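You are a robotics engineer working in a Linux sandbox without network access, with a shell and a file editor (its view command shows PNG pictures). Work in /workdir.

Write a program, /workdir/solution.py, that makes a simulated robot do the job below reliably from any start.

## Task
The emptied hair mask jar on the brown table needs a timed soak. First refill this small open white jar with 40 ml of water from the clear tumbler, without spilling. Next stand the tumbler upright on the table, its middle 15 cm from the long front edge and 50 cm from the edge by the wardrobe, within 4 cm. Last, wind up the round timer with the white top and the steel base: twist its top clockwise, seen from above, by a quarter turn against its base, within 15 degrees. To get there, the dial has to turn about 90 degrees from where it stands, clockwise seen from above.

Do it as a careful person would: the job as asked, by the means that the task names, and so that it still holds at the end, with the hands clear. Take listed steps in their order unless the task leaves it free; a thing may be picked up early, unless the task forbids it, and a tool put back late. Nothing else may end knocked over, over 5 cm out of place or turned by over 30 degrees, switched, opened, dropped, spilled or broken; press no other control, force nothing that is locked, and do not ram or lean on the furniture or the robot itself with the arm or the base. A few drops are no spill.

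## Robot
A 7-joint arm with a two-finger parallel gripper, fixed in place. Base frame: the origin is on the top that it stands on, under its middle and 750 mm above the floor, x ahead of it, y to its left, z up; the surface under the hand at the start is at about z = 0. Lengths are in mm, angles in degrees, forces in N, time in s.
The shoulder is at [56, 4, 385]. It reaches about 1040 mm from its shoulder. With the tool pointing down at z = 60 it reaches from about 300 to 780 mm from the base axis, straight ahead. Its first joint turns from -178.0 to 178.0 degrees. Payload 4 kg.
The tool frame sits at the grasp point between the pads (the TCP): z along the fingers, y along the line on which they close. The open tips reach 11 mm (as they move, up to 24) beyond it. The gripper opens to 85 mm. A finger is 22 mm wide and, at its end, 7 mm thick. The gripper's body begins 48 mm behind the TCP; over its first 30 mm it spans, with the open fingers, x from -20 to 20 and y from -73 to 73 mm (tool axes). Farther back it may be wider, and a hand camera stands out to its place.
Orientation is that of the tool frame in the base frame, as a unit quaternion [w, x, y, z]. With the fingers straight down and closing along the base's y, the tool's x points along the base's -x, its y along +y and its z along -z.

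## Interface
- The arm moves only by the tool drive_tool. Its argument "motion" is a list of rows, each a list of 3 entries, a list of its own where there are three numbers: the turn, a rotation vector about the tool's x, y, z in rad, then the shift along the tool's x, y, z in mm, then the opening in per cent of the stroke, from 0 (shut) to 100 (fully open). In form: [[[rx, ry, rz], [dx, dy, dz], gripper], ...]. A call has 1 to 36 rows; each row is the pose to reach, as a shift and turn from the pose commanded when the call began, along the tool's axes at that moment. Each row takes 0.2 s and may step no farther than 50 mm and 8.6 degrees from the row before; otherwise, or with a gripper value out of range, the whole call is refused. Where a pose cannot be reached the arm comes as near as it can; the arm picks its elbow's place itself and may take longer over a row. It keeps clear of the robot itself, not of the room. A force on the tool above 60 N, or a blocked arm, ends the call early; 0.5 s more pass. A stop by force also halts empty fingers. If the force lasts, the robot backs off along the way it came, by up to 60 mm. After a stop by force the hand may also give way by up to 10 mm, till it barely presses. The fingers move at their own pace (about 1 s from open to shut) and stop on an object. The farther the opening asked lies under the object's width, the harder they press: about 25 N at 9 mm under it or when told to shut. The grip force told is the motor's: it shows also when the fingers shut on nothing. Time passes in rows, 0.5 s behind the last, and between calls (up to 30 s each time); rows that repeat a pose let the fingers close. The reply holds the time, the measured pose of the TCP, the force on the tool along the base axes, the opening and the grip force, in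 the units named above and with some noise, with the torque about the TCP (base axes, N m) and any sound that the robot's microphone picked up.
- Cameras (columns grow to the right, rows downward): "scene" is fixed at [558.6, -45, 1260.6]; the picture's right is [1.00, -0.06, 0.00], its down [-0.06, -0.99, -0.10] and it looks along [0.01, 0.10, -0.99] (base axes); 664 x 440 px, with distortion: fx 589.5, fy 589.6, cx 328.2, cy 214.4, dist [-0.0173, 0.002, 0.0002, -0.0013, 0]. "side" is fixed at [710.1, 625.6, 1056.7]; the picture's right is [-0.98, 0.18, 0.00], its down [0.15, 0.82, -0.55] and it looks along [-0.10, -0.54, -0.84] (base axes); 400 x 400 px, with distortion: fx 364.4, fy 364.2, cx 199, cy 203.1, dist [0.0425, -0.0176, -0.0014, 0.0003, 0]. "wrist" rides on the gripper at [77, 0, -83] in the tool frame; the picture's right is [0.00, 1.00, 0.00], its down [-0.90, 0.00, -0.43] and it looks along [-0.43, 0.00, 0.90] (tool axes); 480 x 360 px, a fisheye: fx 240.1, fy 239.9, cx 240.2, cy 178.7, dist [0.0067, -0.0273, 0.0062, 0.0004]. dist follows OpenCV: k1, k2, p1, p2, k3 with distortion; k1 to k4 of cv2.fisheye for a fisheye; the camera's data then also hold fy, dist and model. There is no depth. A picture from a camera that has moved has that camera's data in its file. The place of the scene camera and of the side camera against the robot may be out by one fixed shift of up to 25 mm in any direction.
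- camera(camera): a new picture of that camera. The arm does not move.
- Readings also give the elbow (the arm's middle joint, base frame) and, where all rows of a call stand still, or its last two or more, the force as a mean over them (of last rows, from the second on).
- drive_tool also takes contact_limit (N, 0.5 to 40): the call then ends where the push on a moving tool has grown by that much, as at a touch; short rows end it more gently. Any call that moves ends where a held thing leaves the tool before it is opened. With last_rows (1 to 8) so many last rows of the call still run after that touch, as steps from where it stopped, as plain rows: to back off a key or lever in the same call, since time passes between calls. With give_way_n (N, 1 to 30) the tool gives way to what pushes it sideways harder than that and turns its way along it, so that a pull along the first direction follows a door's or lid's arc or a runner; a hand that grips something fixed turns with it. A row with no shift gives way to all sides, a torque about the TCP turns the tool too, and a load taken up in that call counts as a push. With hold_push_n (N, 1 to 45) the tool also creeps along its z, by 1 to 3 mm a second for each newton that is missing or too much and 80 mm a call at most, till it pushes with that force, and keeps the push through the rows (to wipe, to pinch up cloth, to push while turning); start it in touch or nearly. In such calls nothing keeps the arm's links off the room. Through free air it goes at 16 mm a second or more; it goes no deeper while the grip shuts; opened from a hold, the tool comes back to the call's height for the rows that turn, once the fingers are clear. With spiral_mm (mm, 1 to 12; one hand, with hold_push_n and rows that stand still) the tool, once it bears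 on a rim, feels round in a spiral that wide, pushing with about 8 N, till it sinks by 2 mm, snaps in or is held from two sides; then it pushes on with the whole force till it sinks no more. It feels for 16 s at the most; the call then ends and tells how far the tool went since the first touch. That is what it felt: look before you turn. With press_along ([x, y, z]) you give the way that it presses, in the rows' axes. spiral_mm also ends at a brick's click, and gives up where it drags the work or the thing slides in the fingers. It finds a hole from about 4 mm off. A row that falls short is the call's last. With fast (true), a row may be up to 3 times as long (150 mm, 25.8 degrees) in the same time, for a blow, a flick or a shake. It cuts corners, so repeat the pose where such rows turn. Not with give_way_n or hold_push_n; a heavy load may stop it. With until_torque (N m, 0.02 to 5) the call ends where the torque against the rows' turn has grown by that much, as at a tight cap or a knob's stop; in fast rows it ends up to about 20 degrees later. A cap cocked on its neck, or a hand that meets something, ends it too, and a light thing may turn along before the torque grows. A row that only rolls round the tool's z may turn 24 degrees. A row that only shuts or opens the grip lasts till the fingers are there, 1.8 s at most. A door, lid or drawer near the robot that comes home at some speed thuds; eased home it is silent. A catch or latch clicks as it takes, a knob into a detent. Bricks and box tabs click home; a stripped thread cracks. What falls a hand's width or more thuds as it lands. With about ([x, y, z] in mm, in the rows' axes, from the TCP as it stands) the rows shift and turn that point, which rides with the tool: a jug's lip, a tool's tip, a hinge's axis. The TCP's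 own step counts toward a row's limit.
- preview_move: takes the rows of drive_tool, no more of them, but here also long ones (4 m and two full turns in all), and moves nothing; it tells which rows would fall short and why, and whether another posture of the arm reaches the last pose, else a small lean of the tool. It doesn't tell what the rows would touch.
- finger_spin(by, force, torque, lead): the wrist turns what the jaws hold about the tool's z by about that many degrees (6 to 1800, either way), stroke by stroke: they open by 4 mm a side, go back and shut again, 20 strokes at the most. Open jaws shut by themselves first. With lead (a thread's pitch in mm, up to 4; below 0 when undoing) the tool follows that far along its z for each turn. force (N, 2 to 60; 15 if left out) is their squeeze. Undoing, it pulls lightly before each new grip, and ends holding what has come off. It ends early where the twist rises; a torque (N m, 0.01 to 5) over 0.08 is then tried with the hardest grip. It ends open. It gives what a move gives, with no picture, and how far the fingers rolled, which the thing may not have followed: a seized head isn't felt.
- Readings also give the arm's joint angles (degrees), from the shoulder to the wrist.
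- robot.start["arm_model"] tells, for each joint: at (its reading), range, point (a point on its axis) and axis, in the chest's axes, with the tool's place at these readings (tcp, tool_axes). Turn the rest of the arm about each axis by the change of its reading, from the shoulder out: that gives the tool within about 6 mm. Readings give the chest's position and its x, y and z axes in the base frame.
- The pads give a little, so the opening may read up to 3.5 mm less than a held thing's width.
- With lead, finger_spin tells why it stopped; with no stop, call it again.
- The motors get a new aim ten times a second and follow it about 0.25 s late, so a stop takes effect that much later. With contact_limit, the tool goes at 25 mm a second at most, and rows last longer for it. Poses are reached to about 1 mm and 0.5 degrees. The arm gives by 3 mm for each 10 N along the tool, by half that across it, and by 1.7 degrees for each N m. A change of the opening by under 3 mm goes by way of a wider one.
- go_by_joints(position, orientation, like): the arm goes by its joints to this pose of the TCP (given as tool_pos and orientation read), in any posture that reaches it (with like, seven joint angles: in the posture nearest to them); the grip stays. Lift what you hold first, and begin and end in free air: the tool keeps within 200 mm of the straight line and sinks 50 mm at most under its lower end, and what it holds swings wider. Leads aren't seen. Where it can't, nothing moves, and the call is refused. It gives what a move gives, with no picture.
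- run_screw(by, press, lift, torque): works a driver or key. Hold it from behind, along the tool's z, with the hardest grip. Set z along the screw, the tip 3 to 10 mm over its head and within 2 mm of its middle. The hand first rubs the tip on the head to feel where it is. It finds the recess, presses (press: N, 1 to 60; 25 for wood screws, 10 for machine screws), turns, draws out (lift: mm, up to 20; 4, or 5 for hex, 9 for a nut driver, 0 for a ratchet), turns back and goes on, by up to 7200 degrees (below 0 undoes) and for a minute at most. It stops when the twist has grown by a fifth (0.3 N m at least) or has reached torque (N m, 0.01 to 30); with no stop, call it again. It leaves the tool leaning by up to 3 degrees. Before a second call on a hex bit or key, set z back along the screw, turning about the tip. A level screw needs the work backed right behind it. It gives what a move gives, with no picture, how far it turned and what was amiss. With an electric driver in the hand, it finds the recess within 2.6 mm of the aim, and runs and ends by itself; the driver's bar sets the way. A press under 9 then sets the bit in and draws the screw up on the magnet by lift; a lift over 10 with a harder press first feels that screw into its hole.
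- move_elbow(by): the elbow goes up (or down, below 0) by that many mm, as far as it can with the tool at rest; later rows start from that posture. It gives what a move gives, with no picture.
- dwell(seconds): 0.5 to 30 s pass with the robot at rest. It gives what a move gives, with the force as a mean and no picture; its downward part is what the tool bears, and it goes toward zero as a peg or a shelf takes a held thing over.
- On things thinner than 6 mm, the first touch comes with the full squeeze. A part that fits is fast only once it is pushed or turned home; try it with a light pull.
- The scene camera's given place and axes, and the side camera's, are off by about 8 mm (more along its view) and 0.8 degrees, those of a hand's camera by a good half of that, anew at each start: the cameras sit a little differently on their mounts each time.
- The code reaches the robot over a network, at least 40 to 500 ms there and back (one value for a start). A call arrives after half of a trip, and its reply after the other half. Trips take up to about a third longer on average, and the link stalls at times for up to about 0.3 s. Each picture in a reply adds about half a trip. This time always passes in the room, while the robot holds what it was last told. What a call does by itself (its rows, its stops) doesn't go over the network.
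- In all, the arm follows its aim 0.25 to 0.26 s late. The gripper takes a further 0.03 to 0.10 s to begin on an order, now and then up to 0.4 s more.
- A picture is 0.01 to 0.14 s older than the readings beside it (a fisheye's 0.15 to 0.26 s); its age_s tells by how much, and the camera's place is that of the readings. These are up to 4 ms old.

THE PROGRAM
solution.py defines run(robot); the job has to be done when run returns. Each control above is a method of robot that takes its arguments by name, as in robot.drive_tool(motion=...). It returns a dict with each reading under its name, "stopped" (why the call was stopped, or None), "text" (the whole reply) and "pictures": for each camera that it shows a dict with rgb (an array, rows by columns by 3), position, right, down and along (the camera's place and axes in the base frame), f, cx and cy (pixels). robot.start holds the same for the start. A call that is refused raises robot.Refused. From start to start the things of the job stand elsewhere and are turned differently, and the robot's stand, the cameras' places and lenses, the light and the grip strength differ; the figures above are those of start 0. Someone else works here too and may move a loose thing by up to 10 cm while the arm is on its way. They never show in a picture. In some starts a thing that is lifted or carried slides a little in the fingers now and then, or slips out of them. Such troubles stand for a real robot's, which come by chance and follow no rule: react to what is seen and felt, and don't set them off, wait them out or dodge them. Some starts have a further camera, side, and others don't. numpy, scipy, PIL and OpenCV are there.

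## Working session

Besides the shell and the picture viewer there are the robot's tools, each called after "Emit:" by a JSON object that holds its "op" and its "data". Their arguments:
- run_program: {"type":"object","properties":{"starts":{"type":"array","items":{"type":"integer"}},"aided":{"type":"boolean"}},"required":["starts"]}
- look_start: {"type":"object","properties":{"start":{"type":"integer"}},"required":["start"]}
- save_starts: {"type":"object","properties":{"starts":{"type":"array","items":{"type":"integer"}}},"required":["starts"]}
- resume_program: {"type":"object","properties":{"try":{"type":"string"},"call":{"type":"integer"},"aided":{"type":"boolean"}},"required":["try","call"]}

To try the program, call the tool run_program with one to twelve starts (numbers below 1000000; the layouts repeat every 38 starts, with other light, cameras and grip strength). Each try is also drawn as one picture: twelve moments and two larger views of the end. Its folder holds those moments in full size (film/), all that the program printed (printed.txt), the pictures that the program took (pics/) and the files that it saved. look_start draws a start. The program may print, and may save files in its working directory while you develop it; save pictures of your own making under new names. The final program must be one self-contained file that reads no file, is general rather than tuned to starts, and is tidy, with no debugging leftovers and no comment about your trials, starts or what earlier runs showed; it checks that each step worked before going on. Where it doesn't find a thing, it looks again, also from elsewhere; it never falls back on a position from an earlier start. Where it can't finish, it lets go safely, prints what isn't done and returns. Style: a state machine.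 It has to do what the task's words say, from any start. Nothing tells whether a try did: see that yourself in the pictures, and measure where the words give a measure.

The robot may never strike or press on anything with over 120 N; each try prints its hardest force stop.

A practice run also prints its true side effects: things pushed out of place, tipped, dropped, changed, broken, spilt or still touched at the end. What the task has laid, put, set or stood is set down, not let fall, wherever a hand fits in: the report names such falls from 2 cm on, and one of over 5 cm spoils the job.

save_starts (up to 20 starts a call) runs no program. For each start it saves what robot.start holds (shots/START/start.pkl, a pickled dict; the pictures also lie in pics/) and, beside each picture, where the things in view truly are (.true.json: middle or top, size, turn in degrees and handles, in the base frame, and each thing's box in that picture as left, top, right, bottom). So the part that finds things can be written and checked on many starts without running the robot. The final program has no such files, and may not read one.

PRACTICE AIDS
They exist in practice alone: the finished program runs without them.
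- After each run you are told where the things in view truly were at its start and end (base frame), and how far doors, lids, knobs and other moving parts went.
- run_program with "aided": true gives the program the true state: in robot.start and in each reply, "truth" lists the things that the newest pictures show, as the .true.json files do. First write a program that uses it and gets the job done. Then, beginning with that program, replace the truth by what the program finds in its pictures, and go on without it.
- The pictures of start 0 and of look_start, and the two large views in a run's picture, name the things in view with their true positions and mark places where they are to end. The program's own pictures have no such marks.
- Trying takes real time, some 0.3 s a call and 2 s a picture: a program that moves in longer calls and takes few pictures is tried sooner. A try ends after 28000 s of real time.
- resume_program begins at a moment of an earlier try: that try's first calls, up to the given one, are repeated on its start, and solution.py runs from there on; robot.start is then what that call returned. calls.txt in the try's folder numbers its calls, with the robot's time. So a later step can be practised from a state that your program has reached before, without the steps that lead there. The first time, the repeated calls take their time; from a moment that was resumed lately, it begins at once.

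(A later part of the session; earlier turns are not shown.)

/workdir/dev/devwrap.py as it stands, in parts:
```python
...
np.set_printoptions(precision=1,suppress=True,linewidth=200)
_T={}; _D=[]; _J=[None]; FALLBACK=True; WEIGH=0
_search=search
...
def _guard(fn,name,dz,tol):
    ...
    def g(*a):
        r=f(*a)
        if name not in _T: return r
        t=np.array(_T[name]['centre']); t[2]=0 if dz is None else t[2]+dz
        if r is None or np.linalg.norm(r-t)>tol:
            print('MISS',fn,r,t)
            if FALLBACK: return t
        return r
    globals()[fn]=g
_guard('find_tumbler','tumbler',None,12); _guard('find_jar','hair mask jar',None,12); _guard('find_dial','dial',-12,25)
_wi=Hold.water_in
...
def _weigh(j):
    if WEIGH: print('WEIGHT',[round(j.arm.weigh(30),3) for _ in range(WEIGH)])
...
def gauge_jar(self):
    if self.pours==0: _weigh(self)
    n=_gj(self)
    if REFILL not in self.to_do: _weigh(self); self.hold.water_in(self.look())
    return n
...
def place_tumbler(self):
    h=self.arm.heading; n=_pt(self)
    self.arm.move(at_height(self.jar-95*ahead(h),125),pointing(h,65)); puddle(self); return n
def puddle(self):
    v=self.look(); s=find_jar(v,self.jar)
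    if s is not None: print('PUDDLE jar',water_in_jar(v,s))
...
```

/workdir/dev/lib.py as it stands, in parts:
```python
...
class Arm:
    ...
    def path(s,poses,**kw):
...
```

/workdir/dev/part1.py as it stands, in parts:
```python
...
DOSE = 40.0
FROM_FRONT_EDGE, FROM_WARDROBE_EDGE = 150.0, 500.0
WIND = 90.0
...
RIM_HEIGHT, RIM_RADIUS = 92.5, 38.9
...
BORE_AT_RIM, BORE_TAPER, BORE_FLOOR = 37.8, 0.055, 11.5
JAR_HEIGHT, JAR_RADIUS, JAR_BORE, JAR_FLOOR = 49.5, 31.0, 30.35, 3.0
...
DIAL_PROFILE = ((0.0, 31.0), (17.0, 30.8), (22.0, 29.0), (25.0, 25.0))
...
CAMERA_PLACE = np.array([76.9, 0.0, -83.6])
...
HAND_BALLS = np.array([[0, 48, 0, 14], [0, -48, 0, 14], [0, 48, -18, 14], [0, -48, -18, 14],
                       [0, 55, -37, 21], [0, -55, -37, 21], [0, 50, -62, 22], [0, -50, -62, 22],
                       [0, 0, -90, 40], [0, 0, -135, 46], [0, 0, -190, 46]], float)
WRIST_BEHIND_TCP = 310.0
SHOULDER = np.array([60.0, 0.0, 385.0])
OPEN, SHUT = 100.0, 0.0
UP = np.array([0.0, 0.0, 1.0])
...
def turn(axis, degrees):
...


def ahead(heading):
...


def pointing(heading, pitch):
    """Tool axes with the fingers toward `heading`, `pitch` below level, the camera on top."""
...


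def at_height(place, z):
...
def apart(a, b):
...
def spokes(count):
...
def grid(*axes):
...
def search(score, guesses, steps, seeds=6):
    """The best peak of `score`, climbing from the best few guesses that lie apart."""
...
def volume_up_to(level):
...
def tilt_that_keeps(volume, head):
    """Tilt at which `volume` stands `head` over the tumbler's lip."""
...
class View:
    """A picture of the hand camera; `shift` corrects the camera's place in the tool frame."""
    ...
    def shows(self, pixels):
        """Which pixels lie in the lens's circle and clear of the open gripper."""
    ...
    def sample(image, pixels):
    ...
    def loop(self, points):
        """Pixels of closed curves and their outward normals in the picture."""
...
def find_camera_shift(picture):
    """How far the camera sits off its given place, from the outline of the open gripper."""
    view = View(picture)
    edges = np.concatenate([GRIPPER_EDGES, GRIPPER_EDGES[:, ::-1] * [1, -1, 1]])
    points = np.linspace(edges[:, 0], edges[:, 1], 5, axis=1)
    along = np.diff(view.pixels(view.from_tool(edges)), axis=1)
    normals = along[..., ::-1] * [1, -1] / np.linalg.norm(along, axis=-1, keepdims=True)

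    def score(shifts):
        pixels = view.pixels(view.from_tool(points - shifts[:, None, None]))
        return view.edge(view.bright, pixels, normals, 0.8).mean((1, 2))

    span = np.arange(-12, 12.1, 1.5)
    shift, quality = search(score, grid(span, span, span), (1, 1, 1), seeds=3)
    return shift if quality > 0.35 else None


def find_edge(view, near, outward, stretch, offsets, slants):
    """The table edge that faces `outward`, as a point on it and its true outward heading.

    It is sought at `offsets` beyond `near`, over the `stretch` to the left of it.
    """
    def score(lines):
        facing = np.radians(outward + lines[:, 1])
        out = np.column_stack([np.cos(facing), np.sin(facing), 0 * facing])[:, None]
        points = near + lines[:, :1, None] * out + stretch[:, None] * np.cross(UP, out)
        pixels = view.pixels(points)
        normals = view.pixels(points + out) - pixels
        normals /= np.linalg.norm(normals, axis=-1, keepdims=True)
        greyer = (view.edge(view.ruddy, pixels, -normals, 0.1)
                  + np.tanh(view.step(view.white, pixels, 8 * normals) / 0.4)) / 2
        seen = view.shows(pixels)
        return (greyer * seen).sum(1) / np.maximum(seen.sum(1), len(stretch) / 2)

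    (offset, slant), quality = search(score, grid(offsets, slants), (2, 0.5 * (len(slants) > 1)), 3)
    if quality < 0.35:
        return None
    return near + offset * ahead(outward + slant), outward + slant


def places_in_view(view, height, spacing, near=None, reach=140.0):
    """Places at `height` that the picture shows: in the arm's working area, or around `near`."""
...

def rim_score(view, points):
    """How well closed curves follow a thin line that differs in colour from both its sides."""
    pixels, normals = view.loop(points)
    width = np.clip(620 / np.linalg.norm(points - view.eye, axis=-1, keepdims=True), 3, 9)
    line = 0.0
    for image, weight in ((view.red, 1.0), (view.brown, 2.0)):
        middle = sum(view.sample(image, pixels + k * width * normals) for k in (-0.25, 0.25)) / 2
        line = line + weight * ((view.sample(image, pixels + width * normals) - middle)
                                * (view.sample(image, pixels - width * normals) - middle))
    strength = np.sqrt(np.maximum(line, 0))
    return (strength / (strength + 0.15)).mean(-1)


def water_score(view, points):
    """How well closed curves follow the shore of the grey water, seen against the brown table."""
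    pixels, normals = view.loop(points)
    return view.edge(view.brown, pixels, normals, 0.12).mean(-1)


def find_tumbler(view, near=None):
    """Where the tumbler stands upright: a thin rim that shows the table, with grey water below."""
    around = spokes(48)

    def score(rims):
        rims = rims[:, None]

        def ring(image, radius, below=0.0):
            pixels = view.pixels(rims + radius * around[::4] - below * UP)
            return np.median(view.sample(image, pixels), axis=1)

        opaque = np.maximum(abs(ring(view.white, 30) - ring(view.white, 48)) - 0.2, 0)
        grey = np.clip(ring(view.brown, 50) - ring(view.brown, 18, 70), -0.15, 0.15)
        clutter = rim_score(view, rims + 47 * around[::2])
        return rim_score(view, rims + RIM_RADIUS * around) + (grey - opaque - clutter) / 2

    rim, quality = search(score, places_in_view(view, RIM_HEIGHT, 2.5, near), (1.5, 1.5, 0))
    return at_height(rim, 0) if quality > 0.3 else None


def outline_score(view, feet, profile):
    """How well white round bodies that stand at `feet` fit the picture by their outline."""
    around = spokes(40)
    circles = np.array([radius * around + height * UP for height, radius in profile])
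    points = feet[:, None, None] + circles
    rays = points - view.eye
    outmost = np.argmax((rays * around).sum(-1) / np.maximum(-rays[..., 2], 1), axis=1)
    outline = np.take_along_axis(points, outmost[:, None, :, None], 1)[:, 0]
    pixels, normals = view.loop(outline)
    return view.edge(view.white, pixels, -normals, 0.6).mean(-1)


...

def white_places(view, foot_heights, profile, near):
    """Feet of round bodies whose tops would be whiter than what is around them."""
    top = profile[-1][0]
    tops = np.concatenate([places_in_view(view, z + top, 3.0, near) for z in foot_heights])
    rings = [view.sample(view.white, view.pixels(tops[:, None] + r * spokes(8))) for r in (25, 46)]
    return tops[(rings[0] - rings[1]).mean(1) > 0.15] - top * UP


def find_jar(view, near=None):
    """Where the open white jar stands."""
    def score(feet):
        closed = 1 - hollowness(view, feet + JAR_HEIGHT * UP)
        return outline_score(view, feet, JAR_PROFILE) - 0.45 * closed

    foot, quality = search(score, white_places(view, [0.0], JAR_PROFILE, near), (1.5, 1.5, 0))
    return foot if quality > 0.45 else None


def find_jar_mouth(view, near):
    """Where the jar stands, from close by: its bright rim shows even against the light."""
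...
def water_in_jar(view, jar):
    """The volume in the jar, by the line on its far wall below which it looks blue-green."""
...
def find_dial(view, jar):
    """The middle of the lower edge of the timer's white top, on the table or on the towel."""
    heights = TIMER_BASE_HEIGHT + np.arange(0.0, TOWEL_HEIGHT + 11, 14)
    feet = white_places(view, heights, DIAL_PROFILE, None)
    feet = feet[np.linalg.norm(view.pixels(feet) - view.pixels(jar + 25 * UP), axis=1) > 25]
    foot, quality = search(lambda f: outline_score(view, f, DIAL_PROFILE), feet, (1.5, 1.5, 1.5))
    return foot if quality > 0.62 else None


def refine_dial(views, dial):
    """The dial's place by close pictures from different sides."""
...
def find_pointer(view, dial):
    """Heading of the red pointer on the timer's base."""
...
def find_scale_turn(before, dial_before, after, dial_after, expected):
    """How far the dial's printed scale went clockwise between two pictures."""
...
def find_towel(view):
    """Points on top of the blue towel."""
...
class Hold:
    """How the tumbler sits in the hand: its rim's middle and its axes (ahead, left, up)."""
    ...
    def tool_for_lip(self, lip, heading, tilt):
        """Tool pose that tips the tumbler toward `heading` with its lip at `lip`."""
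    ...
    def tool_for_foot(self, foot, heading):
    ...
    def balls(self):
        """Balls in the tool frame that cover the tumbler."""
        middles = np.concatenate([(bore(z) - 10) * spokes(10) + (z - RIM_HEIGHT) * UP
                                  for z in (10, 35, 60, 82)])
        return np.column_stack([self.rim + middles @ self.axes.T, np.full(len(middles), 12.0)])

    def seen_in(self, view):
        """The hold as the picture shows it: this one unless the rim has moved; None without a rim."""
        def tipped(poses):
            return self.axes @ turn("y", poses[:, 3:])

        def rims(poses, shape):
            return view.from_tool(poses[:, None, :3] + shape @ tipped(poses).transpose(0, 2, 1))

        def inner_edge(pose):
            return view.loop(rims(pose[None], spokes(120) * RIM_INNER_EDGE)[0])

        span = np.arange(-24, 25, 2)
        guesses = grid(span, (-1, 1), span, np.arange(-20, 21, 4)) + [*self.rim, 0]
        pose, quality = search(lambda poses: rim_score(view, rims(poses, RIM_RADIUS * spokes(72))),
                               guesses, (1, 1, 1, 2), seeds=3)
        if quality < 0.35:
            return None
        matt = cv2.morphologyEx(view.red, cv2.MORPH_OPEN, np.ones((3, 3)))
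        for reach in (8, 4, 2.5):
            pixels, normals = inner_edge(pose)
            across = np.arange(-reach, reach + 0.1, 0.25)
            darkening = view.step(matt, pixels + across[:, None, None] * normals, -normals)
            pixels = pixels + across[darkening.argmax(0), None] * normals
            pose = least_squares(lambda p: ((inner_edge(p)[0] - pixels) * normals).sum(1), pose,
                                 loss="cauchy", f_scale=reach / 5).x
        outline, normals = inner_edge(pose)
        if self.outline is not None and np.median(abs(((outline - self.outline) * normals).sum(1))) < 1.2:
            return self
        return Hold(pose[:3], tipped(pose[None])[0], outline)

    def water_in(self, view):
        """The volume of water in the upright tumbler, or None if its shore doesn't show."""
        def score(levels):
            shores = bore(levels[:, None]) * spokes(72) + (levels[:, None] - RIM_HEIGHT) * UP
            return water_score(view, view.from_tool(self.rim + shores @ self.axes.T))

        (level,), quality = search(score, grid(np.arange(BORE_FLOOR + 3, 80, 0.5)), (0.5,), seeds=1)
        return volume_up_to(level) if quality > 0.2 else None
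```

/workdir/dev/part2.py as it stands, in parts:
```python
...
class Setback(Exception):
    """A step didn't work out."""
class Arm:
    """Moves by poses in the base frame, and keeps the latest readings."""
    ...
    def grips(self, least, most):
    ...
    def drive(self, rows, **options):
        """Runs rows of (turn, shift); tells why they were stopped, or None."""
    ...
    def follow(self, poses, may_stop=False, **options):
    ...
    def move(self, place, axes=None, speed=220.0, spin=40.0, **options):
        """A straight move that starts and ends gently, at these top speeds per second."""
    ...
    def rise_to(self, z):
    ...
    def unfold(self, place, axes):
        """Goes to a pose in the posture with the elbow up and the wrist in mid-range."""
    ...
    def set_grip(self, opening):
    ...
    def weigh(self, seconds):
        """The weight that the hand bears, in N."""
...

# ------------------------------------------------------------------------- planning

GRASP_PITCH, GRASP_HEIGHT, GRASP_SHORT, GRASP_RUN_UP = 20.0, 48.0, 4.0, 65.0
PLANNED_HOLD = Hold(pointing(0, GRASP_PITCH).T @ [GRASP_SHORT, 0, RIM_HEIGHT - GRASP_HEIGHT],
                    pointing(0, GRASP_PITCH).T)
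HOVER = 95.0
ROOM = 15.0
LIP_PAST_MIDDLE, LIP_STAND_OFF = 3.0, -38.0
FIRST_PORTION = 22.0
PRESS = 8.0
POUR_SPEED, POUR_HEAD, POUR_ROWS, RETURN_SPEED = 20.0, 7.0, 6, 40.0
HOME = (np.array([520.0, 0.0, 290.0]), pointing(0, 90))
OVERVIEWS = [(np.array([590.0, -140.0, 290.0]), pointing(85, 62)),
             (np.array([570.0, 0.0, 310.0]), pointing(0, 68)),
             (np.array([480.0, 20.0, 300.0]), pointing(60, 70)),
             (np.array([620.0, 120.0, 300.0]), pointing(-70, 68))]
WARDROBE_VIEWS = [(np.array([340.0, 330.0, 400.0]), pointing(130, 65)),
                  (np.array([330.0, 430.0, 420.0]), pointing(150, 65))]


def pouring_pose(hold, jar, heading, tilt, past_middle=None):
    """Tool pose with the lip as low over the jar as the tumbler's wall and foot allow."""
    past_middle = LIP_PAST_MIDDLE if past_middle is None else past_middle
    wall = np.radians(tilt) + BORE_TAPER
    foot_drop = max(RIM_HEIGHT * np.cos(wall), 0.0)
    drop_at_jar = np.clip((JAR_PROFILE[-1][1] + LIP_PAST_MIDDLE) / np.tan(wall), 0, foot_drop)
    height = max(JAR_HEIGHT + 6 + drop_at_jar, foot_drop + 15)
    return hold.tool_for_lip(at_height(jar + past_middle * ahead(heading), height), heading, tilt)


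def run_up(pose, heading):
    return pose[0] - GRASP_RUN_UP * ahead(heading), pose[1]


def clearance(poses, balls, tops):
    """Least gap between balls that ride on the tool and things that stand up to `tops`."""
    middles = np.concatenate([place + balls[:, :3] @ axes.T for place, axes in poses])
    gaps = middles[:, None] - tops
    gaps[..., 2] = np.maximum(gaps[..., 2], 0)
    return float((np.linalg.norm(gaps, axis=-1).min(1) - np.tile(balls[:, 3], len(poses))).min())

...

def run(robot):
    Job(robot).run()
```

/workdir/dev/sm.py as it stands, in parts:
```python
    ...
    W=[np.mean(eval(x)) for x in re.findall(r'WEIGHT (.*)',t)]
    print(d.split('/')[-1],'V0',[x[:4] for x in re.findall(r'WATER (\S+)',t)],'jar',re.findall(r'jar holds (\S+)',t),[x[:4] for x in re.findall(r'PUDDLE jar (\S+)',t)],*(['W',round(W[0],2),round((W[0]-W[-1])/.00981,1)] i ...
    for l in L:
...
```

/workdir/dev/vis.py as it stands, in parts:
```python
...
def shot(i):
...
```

```bash
cd /workdir/dev; python - <<'E'
s=open('part1.py').read()
a=s.index('def rim_score'); b=s.index('def water_score')
s=s[:a]+'''def rim_score(view, points):
    """How well closed curves follow a thin line that differs from both its sides, above all a dark one."""
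    pixels, normals = view.loop(points)
    width = np.clip(620 / np.linalg.norm(points - view.eye, axis=-1, keepdims=True), 3, 9) * normals

    def sides(image):
        middle = (view.sample(image, pixels + width / 4) + view.sample(image, pixels - width / 4)) / 2
        return np.array([view.sample(image, pixels + width), view.sample(image, pixels - width)]) - middle

    red, brown = sides(view.red), sides(view.brown)
    lines = np.sqrt([np.maximum(red.prod(0) + 2 * brown.prod(0), 0), np.maximum(red, 0).prod(0)])
    return (lines / (lines + 0.15)).mean((0, -1))


'''+s[b:]
a=s.index('def find_tumbler'); b=s.index('def outline_score')
s=s[:a]+'''def find_tumbler(view, near=None):
    """Where the tumbler stands upright: a thin rim that shows the table, with grey water below."""
    around = spokes(48)

    def score(rims):
        def ring(image, radius, below=0.0, percentile=50):
            pixels = view.pixels(rims[:, None] + radius * around[::3] - below * UP)
            return np.percentile(view.sample(image, pixels), percentile, axis=1)

        opaque = np.maximum(abs(ring(view.white, 30) - ring(view.white, 48)) - 0.2, 0)
        grey = np.clip(ring(view.ruddy, 62, RIM_HEIGHT, 70) - ring(view.ruddy, 18, 70, 70), -0.06, 0.12)
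        return rim_score(view, rims[:, None] + RIM_RADIUS * around) + grey - opaque / 5

    rim, quality = search(score, places_in_view(view, RIM_HEIGHT, 2.5, near), (1.5, 1.5, 0))
    return at_height(rim, 0) if quality > 0.37 else None


'''+s[b:]
s=s.replace("def white_places(view, foot_heights, profile, near):","def white_places(view, foot_heights, profile):").replace("z + top, 3.0, near)","z + top, 3.0)")
s=s.replace("def find_jar(view, near=None):","def find_jar(view):").replace("JAR_PROFILE, near)","JAR_PROFILE)").replace("DIAL_PROFILE, None)","DIAL_PROFILE)")
s=s.replace("    return foot if quality > 0.45 else None\n\n\ndef find_jar_mouth","    return foot if quality > 0.5 else None\n\n\ndef find_jar_mouth").replace("quality > 0.62","quality > 0.68")
s=s.replace("seeds=3)\n    if quality < 0.45:","seeds=3)\n    if quality < 0.42:").replace("        if quality < 0.35:\n            return None\n        matt","        if quality < 0.3:\n            return None\n        matt")
open('part1.py','w').write(s)

s=open('part2.py').read()
a=s.index('# ------------------------------------------------------------------------- planning')
s=s[:a]+'''# ------------------------------------------------------------------------- planning

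GRASP_PITCH, GRASP_HEIGHT, GRASP_SHORT, GRASP_RUN_UP = 20.0, 48.0, 4.0, 65.0
PLANNED_HOLD = Hold(pointing(0, GRASP_PITCH).T @ [GRASP_SHORT, 0, RIM_HEIGHT - GRASP_HEIGHT],
                    pointing(0, GRASP_PITCH).T)
HOVER = 95.0  # from the grasp up to where the hand passes over all things
ROOM = 15.0  # kept around the hand and under the carried tumbler
LIP_PAST_MIDDLE, WALL_OVER_JAR = 3.0, 9.0
GAUGING_TILT = 40.0
POUR_SPEED, POUR_ROWS, RETURN_SPEED = 20.0, 6, 40.0
DRY_HEAD, POUR_HEAD = -5.0, 3.3  # the water's height over the lip before and after a portion
PORTION_DOUBT = 13.0
PRESS, RUN_DOWN = 8.0, 3.0  # N on the timer's top; degrees that it loses by play and by ticking

HOME = (np.array([520.0, 0.0, 290.0]), pointing(0, 90))
OVERVIEWS = [(np.array([590.0, -140.0, 290.0]), pointing(85, 62)),
             (np.array([520.0, -90.0, 300.0]), pointing(65, 60)),
             (np.array([590.0, 0.0, 310.0]), pointing(90, 70)),
             (np.array([540.0, 0.0, 330.0]), pointing(0, 72))]
WARDROBE_VIEWS = [(np.array([340.0, 330.0, 400.0]), pointing(130, 65)),
                  (np.array([330.0, 430.0, 420.0]), pointing(150, 65))]


def pouring_pose(hold, jar, heading, tilt):
    """Tool pose with the lip as low over the jar as the tumbler's wall and foot allow."""
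    wall = np.radians(tilt) + BORE_TAPER
    foot_drop = max(RIM_HEIGHT * np.cos(wall), 0.0)
    drop_at_jar = np.clip((JAR_RADIUS + LIP_PAST_MIDDLE) / np.tan(wall), 0, foot_drop)
    height = max(JAR_HEIGHT + WALL_OVER_JAR + drop_at_jar, foot_drop + ROOM + 5)
    return hold.tool_for_lip(at_height(jar + LIP_PAST_MIDDLE * ahead(heading), height), heading, tilt)


def gauging_pose(hold, jar, heading, tilt):
    """The pouring pose, drawn back until the camera looks over the lip into the jar."""
    place, axes = pouring_pose(hold, jar, heading, tilt)
    eye, sight = place + axes @ CAMERA_PLACE, axes[:, 2]
    return place + jar - at_height(eye + sight * (JAR_HEIGHT - eye[2]) / sight[2], 0), axes


def run_up(pose, heading):
    return pose[0] - GRASP_RUN_UP * ahead(heading), pose[1]


def wrist(pose):
    return pose[0] - WRIST_BEHIND_TCP * pose[1][:, 2]


def pose_over_dial(dial, height):
    """Tool pose to begin the twist from: fingers down, leaning only if the arm's reach asks for it."""
    for pitch in (90, 80, 70, 60):
        poses = [(dial + height * UP, pointing(heading, pitch)) for heading in (WIND / 2, -WIND / 2)]
        if max(apart(wrist(pose), SHOULDER) for pose in poses) < WRIST_REACH:
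            break
    return poses[0]


def pose_beside_dial(dial):
    return at_height(dial - 75 * ahead(60), max(dial[2] + 50, RIM_HEIGHT + 30)), pointing(60, 28)


def clearance(poses, balls, tops):
    """Least gap between balls that ride on the tool and things that stand up to `tops`."""
    middles = np.concatenate([place + balls[:, :3] @ axes.T for place, axes in poses])
    gaps = middles[:, None] - tops
    gaps[..., 2] = np.maximum(gaps[..., 2], 0)
    return float((np.linalg.norm(gaps, axis=-1).min(1) - np.tile(balls[:, 3], len(poses))).min())


def best_heading(side, cost):
    """(cost, heading) of the best heading to the robot's left (side 1) or right (side -1)."""
    return min((cost(heading), heading) for heading in side * np.arange(35.0, 131.0, 5))


# -------------------------------------------------------------------------- the job

REFILL, STAND, WIND_UP = "refill the jar", "stand the tumbler at its place", "wind up the timer"


class Job:
    """A state machine: each state is a method that returns the next state, or None at the end."""

    MOST_SETBACKS, MOST_PORTIONS = 12, 9

    def __init__(self, robot):
        self.robot = robot
        self.arm = Arm(robot)
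        self.to_do = [REFILL, STAND, WIND_UP]
        self.setbacks = 0
        self.camera_shift = None
        self.front_edge = self.goal = None
        self.tumbler = self.jar = self.dial = self.towel = None
        self.side = 1
        self.hold = self.hold_at_grasp = self.hold_at_portion = None
        self.all_water = self.in_tumbler = self.in_jar = 0.0
        self.portions = 0
        self.timer_views = None
        self.wound = self.twisted = 0.0

    def run(self):
        state = self.measure_table
        while state:
            try:
                state = state()
            except (Setback, self.robot.Refused) as trouble:
                print(f"{state.__name__}: {trouble}")
                self.setbacks += 1
                state = self.recover if self.setbacks < self.MOST_SETBACKS else self.give_up
        print(f"The jar holds {self.in_jar:.0f} ml; the timer is wound by {self.wound:.0f} degrees.")
        if self.in_jar > DOSE + 8:
            self.to_do.append("keep to the dose")
        print("Not done: " + "; ".join(self.to_do) if self.to_do else "The job is done.")

    # Looking.

    def picture(self):
        self.arm.weigh(0.5)  # pictures lag behind the arm
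        return self.robot.camera(camera="wrist")["pictures"]["wrist"]

    def look(self):
        return View(self.picture(), self.camera_shift)

    def spot_things(self, view, found):
        """Adds what the picture shows to `found`; tells whether all three things are known."""
        for name, finder in (("tumbler", find_tumbler), ("jar", find_jar)):
            if found.get(name) is None:
                found[name] = finder(view)
        if found.get("timer") is None and found["jar"] is not None:
            found["timer"], self.towel = find_dial(view, found["jar"]), find_towel(view)
        if any(found.get(name) is None for name in ("tumbler", "jar", "timer")):
            return False
        self.tumbler, self.jar, self.dial = found["tumbler"], found["jar"], found["timer"]
        return True

    def things_stayed(self):
        """Looks at the standing tumbler, and at the jar if it shows; tells whether both stayed put."""
        view = self.look()
        tumbler, jar = find_tumbler(view, self.tumbler), find_jar(view)
        if tumbler is None:
            raise Setback("the tumbler isn't where it was")
        stayed, self.tumbler = apart(tumbler, self.tumbler) < 12, tumbler
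        if jar is not None and 15 < apart(jar, self.jar) < 130:
            stayed, self.jar = False, jar
        return stayed

    def check_hold(self):
        """Looks how the tumbler sits in the hand now; returns the picture."""
        view = self.look()
        seen = self.hold.seen_in(view) if self.arm.grips(60, 83) else None
        if seen is None:
            raise Setback("the tumbler isn't in the hand as it should be")
        self.hold = seen
        return view

    def look_at_timer(self, poses):
        views = []
        for pose in poses:
            self.arm.move(*pose)
            views.append(self.look())
        dial = refine_dial(views, self.dial)
        if dial is None:
            raise Setback("the timer isn't where it was")
        self.dial = dial
        return views

    # Planning.

    def obstacles(self, jar=True):
        tops = [self.towel, self.dial + DIAL_PROFILE[-1][0] * UP + 32 * spokes(16)]
        if jar:
            tops += [self.jar + JAR_HEIGHT * UP + radius * spokes(24) for radius in (12, 32)]
        return np.concatenate(tops)

    def depth(self, place):
        """How far a place lies behind the table's front edge."""
        return (self.front_edge[0] - place) @ ahead(self.front_edge[1])

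    def awkwardness(self, poses, balls, tops):
        """Grows as the poses crowd other things, fold or stretch the arm, or reach far over the table."""
        reach = max(abs(np.linalg.norm(wrist(pose) - SHOULDER) - 510) for pose in poses)
        depth = max(self.depth(wrist(pose)) for pose in poses)
        return (reach / 100 + max(reach - 180, 0) / 5 + max(depth - 520, 0) / 15
                + max(ROOM - clearance(poses, balls, tops), 0) / 3)

    def standing_cost(self, foot, heading):
        pose = PLANNED_HOLD.tool_for_foot(foot, heading)
        halfway = (pose[0] + run_up(pose, heading)[0]) / 2, pose[1]
        return self.awkwardness([pose, halfway, run_up(pose, heading)], HAND_BALLS, self.obstacles())

    def pouring_cost(self, heading):
        foot = self.beside_jar(heading)
        poses = [PLANNED_HOLD.tool_for_foot(foot + ROOM * UP, heading)]
        poses += [pouring_pose(PLANNED_HOLD, self.jar, heading, tilt) for tilt in (45, 80)]
        overhang = max(RIM_RADIUS - self.depth(foot), 0)
        return self.awkwardness(poses, PLANNED_HOLD.balls(), self.obstacles(jar=False)) + overhang / 20

    def beside_jar(self, heading):
        """The spot over which the tumbler is upright before and after pouring."""
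        return self.jar - 92 * ahead(heading)

    def free_spot(self, near, reach):
        """The nearest spot on the table within `reach` that leaves room around the tumbler."""
        tops = self.obstacles()
        spots = [near + step * way for step in np.arange(0, reach + 1, 8) for way in spokes(12)]
        room = [min(np.linalg.norm((tops - spot)[:, :2], axis=1).min(), self.depth(spot)) for spot in spots]
        if max(room) < RIM_RADIUS:
            raise Setback("there is no room for the tumbler")
        return spots[int(np.argmax(np.minimum(room, RIM_RADIUS + 12)))]

    def route(self, spot, heading):
        """Legs (foot, heading) that take the tumbler low around other things, or else over them."""
        def gap(legs):
            steps = [(a[0] + k * (b[0] - a[0]), a[1] + k * (b[1] - a[1]))
                     for a, b in zip(legs, legs[1:]) for k in np.linspace(0, 1, 12)]
            return clearance([self.hold.tool_for_foot(*step) for step in steps], balls, tops)

        balls, tops = self.hold.balls(), self.obstacles()
        begin, end = (self.tumbler + ROOM * UP, self.arm.heading), (spot + ROOM * UP, heading)
        bends = [(begin[0] + end[0]) / 2 + step * way for step in (30, 60, 90, 130, 170) for way in spokes(12)]
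        bends.sort(key=lambda bend: apart(bend, self.tumbler) + apart(bend, spot))
        routes = [[end]]
        routes += [[(bend, (begin[1] + heading) / 2), end] for bend in bends if self.depth(bend) > RIM_RADIUS]
        routes += [[(begin[0] + z * UP, begin[1]), (end[0] + z * UP, heading), end] for z in (50, 120)]
        enough = min(8, gap([begin, begin]) - 1, gap([end, end]) - 1)
        return next((legs for legs in routes if gap([begin, *legs]) > enough), routes[-1])

    def next_step(self):
        if STAND not in self.to_do and apart(self.tumbler, self.goal) > 34:
            self.to_do.insert(0, STAND)
            raise Setback("the tumbler no longer stands at its place")
        if STAND in self.to_do:
            return self.reach_for_tumbler
        return self.sight_timer if self.to_do else None

    # Moving.

    def go_high(self, place, axes):
        """Moves the empty hand above the things; it changes sides with the fingers down."""
        self.arm.rise_to(GRASP_HEIGHT + HOVER)
        if self.arm.axes[1, 2] * axes[1, 2] < -0.05:
            self.arm.move(*HOME)
        self.arm.move(place, axes)

    def right_tumbler(self, may_stop=False):
        """Holds the tumbler upright, just over the spot where it was last upright."""
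        pose = self.hold.tool_for_foot(self.tumbler + ROOM * UP, self.arm.heading)
        return self.arm.move(*pose, speed=60, spin=25, contact_limit=6, may_stop=may_stop)

    def carry(self, spot, heading):
        """Takes the upright tumbler to just over `spot`."""
        try:
            for leg in self.route(spot, heading):
                self.arm.move(*self.hold.tool_for_foot(*leg), speed=80, spin=25, contact_limit=6)
        finally:
            self.tumbler = at_height(self.arm.place + self.arm.axes @ self.hold.rim, 0)

    def set_down(self):
        """Lowers the upright tumbler until it touches the table; tells whether it did."""
        self.right_tumbler(may_stop=True)
        return self.arm.move(self.arm.place - (ROOM + 10) * UP, speed=12, contact_limit=4, may_stop=True)

    def let_go(self):
        self.hold = None
        self.arm.set_grip(OPEN)
        self.arm.move(*run_up((self.arm.place + 3 * UP, self.arm.axes), self.arm.heading), speed=70)
        self.arm.move(self.arm.place + HOVER * UP)

    # States.

    def measure_table(self):
        """Finds the two edges of the table and from them the tumbler's goal."""
        self.arm.rise_to(280)
        self.arm.unfold(*WARDROBE_VIEWS[self.setbacks % len(WARDROBE_VIEWS)])
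        wardrobe_picture = self.picture()
        self.arm.unfold(*OVERVIEWS[self.setbacks % len(OVERVIEWS)])
        picture = self.picture()
        self.camera_shift = find_camera_shift(picture)
        if self.camera_shift is None:
            raise Setback("the hand camera doesn't show the gripper")
        view = View(picture, self.camera_shift)
        self.front_edge = find_edge(view, np.array([560.0, 0, 0]), -90, np.linspace(-350, 450, 60),
                                    np.arange(20, 320, 3), np.arange(-10, 10.1, 0.5))
        if self.front_edge is None:
            raise Setback("the table's front edge wasn't found")
        point, facing = self.front_edge
        edge = find_edge(View(wardrobe_picture, self.camera_shift), point - FROM_FRONT_EDGE * ahead(facing),
                         facing - 90, np.linspace(-650, -230, 50), np.arange(580, 900, 3), [0.0])
        if edge is None:
            raise Setback("the table's edge by the wardrobe wasn't found")
        self.goal = edge[0] - FROM_WARDROBE_EDGE * ahead(edge[1])
        return self.next_step() if self.spot_things(view, {}) else self.find_things

    def find_things(self):
        """Looks over the table for tumbler, jar and timer; after a setback, from another place first."""
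        found = {}
        for attempt in range(self.setbacks, self.setbacks + len(OVERVIEWS)):
            self.go_high(*OVERVIEWS[attempt % len(OVERVIEWS)])
            if self.spot_things(self.look(), found):
                return self.next_step()
        raise Setback("not found: " + ", ".join(name for name in found if found[name] is None))

    def reach_for_tumbler(self):
        """Chooses the side to work from and brings the open hand down in front of the tumbler."""
        def cost(side):
            return (best_heading(side, lambda h: self.standing_cost(self.tumbler, h))[0]
                    + best_heading(side, self.pouring_cost)[0] * (REFILL in self.to_do)
                    + best_heading(side, lambda h: self.standing_cost(self.goal, h))[0])

        for _ in range(4):
            self.side = min((1, -1), key=cost)
            heading = best_heading(self.side, lambda h: self.standing_cost(self.tumbler, h))[1]
            place, axes = run_up(PLANNED_HOLD.tool_for_foot(self.tumbler, heading), heading)
            self.go_high(place + HOVER * UP, axes)
            if self.things_stayed():
                self.arm.move(*run_up(PLANNED_HOLD.tool_for_foot(self.tumbler, heading), heading),
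                              contact_limit=5)
                if self.things_stayed():
                    return self.grasp_tumbler
        raise Setback("the things don't stay in one place")

    def grasp_tumbler(self):
        """Closes the hand around the tumbler, reads its water level and lifts it."""
        heading = self.arm.heading
        pose = PLANNED_HOLD.tool_for_foot(self.tumbler, heading)
        self.arm.move(*run_up(pose, heading), speed=30)
        self.arm.move(*pose, contact_limit=5)
        self.arm.set_grip(SHUT)
        view = self.look()
        upright = view.tool_axes.T @ turn("z", heading)
        seen = Hold(PLANNED_HOLD.rim, upright).seen_in(view) if self.arm.grips(68, 82) else None
        if seen is None or not seen.close_to(PLANNED_HOLD):
            self.let_go()
            raise Setback("the hand didn't close squarely around the tumbler")
        self.hold = self.hold_at_grasp = Hold(seen.rim, upright, seen.outline)
        if REFILL in self.to_do and self.portions == 0:
            self.all_water = self.in_tumbler = self.hold.water_in(view)
            if self.all_water < DOSE:
                raise Setback("the tumbler doesn't show enough water")
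        self.arm.move(self.arm.place + ROOM * UP, speed=30)
        if self.arm.weigh(1.0) < 1.5:
            raise Setback("the tumbler didn't come up with the hand")
        return self.carry_to_jar if REFILL in self.to_do else self.place_tumbler

    def carry_to_jar(self):
        """Takes the upright tumbler to the side of the jar that is best to pour from."""
        heading = best_heading(self.side, self.pouring_cost)[1]
        self.carry(self.beside_jar(heading), heading)
        self.check_hold()
        return self.gauge_jar

    def gauge_jar(self):
        """Tips the tumbler short of pouring and looks over its lip at the jar and the water in it."""
        tilt = min(GAUGING_TILT, tilt_that_keeps(self.all_water, 2 * DRY_HEAD))
        self.arm.move(*gauging_pose(self.hold, self.jar, self.arm.heading, tilt), speed=50, spin=25)
        view = self.check_hold()
        seen = find_jar_mouth(view, self.jar)
        if seen is None:
            raise Setback("the jar isn't where it was")
        moved, self.jar = apart(seen, self.jar), seen
        if moved > 12:
            self.right_tumbler()
            return self.carry_to_jar
        self.in_jar = water_in_jar(view, self.jar)
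        if self.in_jar > DOSE - 2.5:
            self.to_do.remove(REFILL)
            self.right_tumbler()
            return self.place_tumbler
        if not self.hold.close_to(self.hold_at_grasp):
            raise Setback("the tumbler has slid too far in the fingers")
        return self.pour if self.portions < self.MOST_PORTIONS else self.give_up

    def pour(self):
        """Pours one portion and tips back briskly, since a trickle would run down the glass.

        The first portion with a hold stays short of the dose. The next goes on from the same
        tilt, so errors in the hold and in the tumbler's content drop out.
        """
        hold, heading = self.hold, self.arm.heading
        first = tilt_that_keeps(self.all_water - self.in_jar, DRY_HEAD)
        self.arm.move(*pouring_pose(hold, self.jar, heading, first), speed=40, spin=15)
        seen = find_jar_mouth(self.check_hold(), self.jar)
        if self.hold is not hold:
            return self.gauge_jar
        portion = DOSE - self.in_jar
        if hold is not self.hold_at_portion:
            self.in_tumbler, portion = self.all_water - self.in_jar, max(portion - PORTION_DOUBT, 0)
        self.in_tumbler -= portion
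        self.hold_at_portion = hold
        self.portions += 1
        last = tilt_that_keeps(self.in_tumbler, POUR_HEAD)
        down, up = (int(np.ceil((last - first) / (0.2 * speed))) for speed in (POUR_SPEED, RETURN_SPEED))
        tilts = [*np.linspace(first, last, down + 1)[1:], *[last] * POUR_ROWS,
                 *np.linspace(last, first, up + 1)[1:]]
        self.arm.follow([pouring_pose(hold, self.jar, heading, tilt) for tilt in tilts])
        self.arm.weigh(1.0)  # the last drops fall into the jar
        return self.gauge_jar

    def place_tumbler(self):
        """Stands the tumbler at its goal and looks whether it is there."""
        spot = self.free_spot(self.goal, 24)
        self.carry(spot, best_heading(self.side, lambda h: self.standing_cost(spot, h))[1])
        self.check_hold()
        if not self.set_down():
            raise Setback("the tumbler didn't touch the table")
        self.let_go()
        self.things_stayed()
        if apart(self.tumbler, self.goal) > 30:
            raise Setback("the tumbler stands off its place")
        self.to_do.remove(STAND)
        return self.find_things

    def sight_timer(self):
        """Looks at the timer closely, from its side and from above."""
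        self.go_high(*pose_beside_dial(self.dial))
        self.timer_views = self.look_at_timer([pose_beside_dial(self.dial), pose_over_dial(self.dial, 55)])
        return self.wind_timer

    def wind_timer(self):
        """Twists the timer's top while pressing it down, so that friction holds its base."""
        self.arm.move(*pose_over_dial(self.dial, 48), speed=60)
        self.arm.move(*pose_over_dial(self.dial, 22), contact_limit=5)
        self.arm.set_grip(SHUT)
        if not self.arm.grips(55, 66):
            raise Setback("the hand didn't close around the timer's top")
        heading, down = self.arm.heading, -self.arm.axes[2]
        shares = np.clip(np.arange(-7, 23) / 20, 0, 1)
        twist = np.radians(WIND + RUN_DOWN - self.wound) * down
        self.arm.drive([(share * twist, np.zeros(3)) for share in shares],
                       hold_push_n=PRESS, press_along=down.tolist())
        self.twisted = heading - self.arm.heading
        self.wound += self.twisted
        self.arm.set_grip(OPEN)
        self.arm.move(at_height(self.arm.place, self.dial[2] + 55), speed=60)
        return self.check_timer

    def check_timer(self):
        """Reads how far the scale on the top went against the pointer on the base."""
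        dial_before, (side_before, top_before) = self.dial, self.timer_views
        top, side = self.look_at_timer([(self.arm.place, self.arm.axes), pose_beside_dial(self.dial)])
        scale_turn = find_scale_turn(top_before, dial_before, top, self.dial, self.twisted)
        if scale_turn is not None:
            self.wound += scale_turn - self.twisted
        pointers = find_pointer(side_before, dial_before), find_pointer(side, self.dial)
        if None not in pointers:
            self.wound -= (pointers[0] - pointers[1] + 180) % 360 - 180
        if abs(self.wound - WIND) > 8:
            raise Setback("the timer isn't at a quarter turn")
        self.to_do.remove(WIND_UP)
        return self.find_things

    def recover(self):
        """Empties the hand safely and starts over from what the table shows."""
        if self.hold is not None and self.arm.grips(60, 83):
            self.hold = self.hold.seen_in(self.look()) or self.hold
            self.right_tumbler(may_stop=True)
            self.carry(self.free_spot(self.tumbler, 160), self.arm.heading)
            self.set_down()
        self.release()
        return self.measure_table if self.goal is None else self.find_things

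    def release(self):
        if self.hold is not None:
            self.let_go()
        elif self.arm.grip == SHUT:
            self.arm.set_grip(OPEN)
        self.arm.rise_to(200)

    def give_up(self):
        """Lets go of whatever is held, as gently as it still can."""
        for way_out in (self.recover, self.release):
            try:
                way_out()
                return
            except (Setback, self.robot.Refused) as trouble:
                print(f"give_up: {trouble}")


def run(robot):
    Job(robot).run()
'''
open('part2.py','w').write(s)

s=open('part1.py').read()
s=s.replace("WRIST_BEHIND_TCP = 310.0\n","WRIST_BEHIND_TCP, WRIST_REACH = 310.0, 720.0\n")
s=s.replace('''        """Balls in the tool frame that cover the tumbler."""''','''        """Balls in the tool frame that cover hand and tumbler."""''')
s=s.replace('''        return np.column_stack([self.rim + middles @ self.axes.T, np.full(len(middles), 12.0)])
''','''        tumbler = np.column_stack([self.rim + middles @ self.axes.T, np.full(len(middles), 12.0)])
        return np.concatenate([HAND_BALLS, tumbler])

    def close_to(self, other):
        tipped = np.degrees(Rotation.from_matrix(self.axes.T @ other.axes).magnitude())
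        return tipped < 8 and np.linalg.norm(self.rim - other.rim) < 11
''')
s=s.replace('''or None if its shore doesn't show''','''by its shore''').replace("volume_up_to(level) if quality > 0.2 else None","volume_up_to(level) if quality > 0.2 else 0.0")
s=s.replace("normals).sum(1))) < 1.2:","normals).sum(1))) < 1.5:")
open('part1.py','w').write(s)

s=open('devwrap.py').read()
s=s.replace("        if name not in _T: return r\n","        if name not in _T: return r\n        if r is None and _sys._getframe(1).f_code.co_name in ('pour',)+(('things_stayed',) if fn=='find_jar' else ()): return r\n")
s=s.replace("_guard('find_dial'","_guard('find_jar_mouth','hair mask jar',None,6); _guard('find_dial'").replace("pours","portions").replace("s=find_jar(v,self.jar)","s=find_jar_mouth(v,self.jar)")
s=s.replace("FALLBACK=True","FALLBACK=False; PUDDLE=True").replace("_weigh(self); self.hold.water_in(self.look())","_weigh(self)").replace("    self.arm.move(at_height(self.jar-95","    if not PUDDLE: return n\n    self.arm.move(at_height(self.jar-95")
s=s.replace("def run(robot):",'''def _say(fn,tag):
    f=globals()[fn]
    def g(*a):
        r=f(*a)
        if _sys._getframe(1).f_code.co_name!='puddle': print(tag,r if r is None else round(r,1))
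        return r
    globals()[fn]=g
_say('water_in_jar','JAR'); _say('find_pointer','TIMER'); _say('find_scale_turn','TIMER')
_ro=Job.route
def route(self,*a):
    r=_ro(self,*a)
    if len(r)>1: print('route:',[l[0] for l in r])
    return r
Job.route=route
_si=Hold.seen_in
def seen_in(self,v):
    r=_si(self,v)
    if r is not None and r is not self and self.outline is not None: print('JAR slid(%.0f,%.1f)'%(np.linalg.norm(r.rim-self.rim),Rotation.from_matrix(self.axes.T@r.axes).as_euler('xyz',degrees=True)[1]))
    return r
Hold.seen_in=seen_in
def run(robot):''')
open('devwrap.py','w').write(s)
s=open('sm.py').read()
s=s.replace("re.findall(r'jar holds (\\S+)',t)","' '.join(re.findall(r'JAR (\\S+)',t))").replace("re.findall(r'wound by (.*)',t)","'wound',*re.findall(r'wound by (\\S+)',t),'('+' '.join(re.findall(r'TIMER (\\S+)',t))+')','t',re.findall(r' t=(\\d+)',t)[-1:]")
open('sm.py','w').write(s)
E
python - <<'E'
import sys; sys.path.insert(0,'/workdir/dev')
from part1 import *
t=tilt_that_keeps(68,7); print(t,[(h,round(tilt_that_keeps(54.3,h),1)) for h in(2,2.5,3,3.5,4)])
E
cat > plan.py <<'E'
exec(open('/workdir/dev/part1.py').read()+open('/workdir/dev/part2.py').read())
import vis,types,sys
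rng=np.random.default_rng(0); MOVE=len(sys.argv)>1
for i in list(range(38))*(2 if MOVE else 1):
    s,T=vis.shot(i); j=Job(types.SimpleNamespace(start=s)); d=np.array(T['dial']['centre'])
    j.dial=d-12*UP; j.goal=at_height(d+[-380,10,0],0); j.front_edge=(j.goal-[0,150,0],-90.); j.towel=grid(np.arange(-119,120,12)+d[0],np.arange(-88,89,12)+d[1],[60])
    t0=at_height(T['tumbler']['centre'],0); j0=at_height(T['hair mask jar']['centre'],0)
    while 1:
        j.tumbler,j.jar=t0.copy(),j0.copy()
        if not MOVE: break
        x=[j.tumbler,j.jar][rng.integers(2)]; x+=rng.uniform(50,100)*ahead(rng.uniform(0,360))
        if apart(j.tumbler,j.jar)>85 and j.depth(x)>45 and np.linalg.norm((j.towel-x)[:,:2],axis=1).min()>50: break
    r={sd:[best_heading(sd,lambda h:j.standing_cost(j.tumbler,h)),best_heading(sd,j.pouring_cost),best_heading(sd,lambda h:j.standing_cost(j.goal,h))] for sd in(1,-1)}
    sd=min(r,key=lambda k:sum(x[0] for x in r[k])); H=[x[1] for x in r[sd]]; j.hold=PLANNED_HOLD; t=j.tumbler
    pose=PLANNED_HOLD.tool_for_foot(t,H[0]); w=wrist(run_up(pose,H[0]))-j.goal+[390,0,0]; cl=clearance([pose,run_up(pose,H[0])],HAND_BALLS,j.obstacles())
    j.arm=types.SimpleNamespace(heading=H[0]); a=j.route(j.beside_jar(H[1]),H[1]); j.tumbler=j.beside_jar(H[1]); j.arm.heading=H[1]
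    try: g=j.free_spot(j.goal,24); b=j.route(g,H[2])
    except Setback: b=[]
    if max(x[0] for x in r[sd])>1.6 or len(a)>2 or len(b) in(0,3): print(i,(t-j.goal+[390,0,0])[:2].round(),(j.jar-j.goal+[390,0,0])[:2].round(),[(round(float(c),1),int(h)) for c,h in r[sd]],'legs',len(a),len(b),'wrist',w[:2].round(),'cl',round(cl),'berth',round(j.depth(j.tumbler)))
E
python plan.py; echo moved; python plan.py m
```

```text
71.65738640925534 [(2, 69.0), (2.5, 69.6), (3, 70.2), (3.5, 70.8), (4, 71.4)]
moved
```

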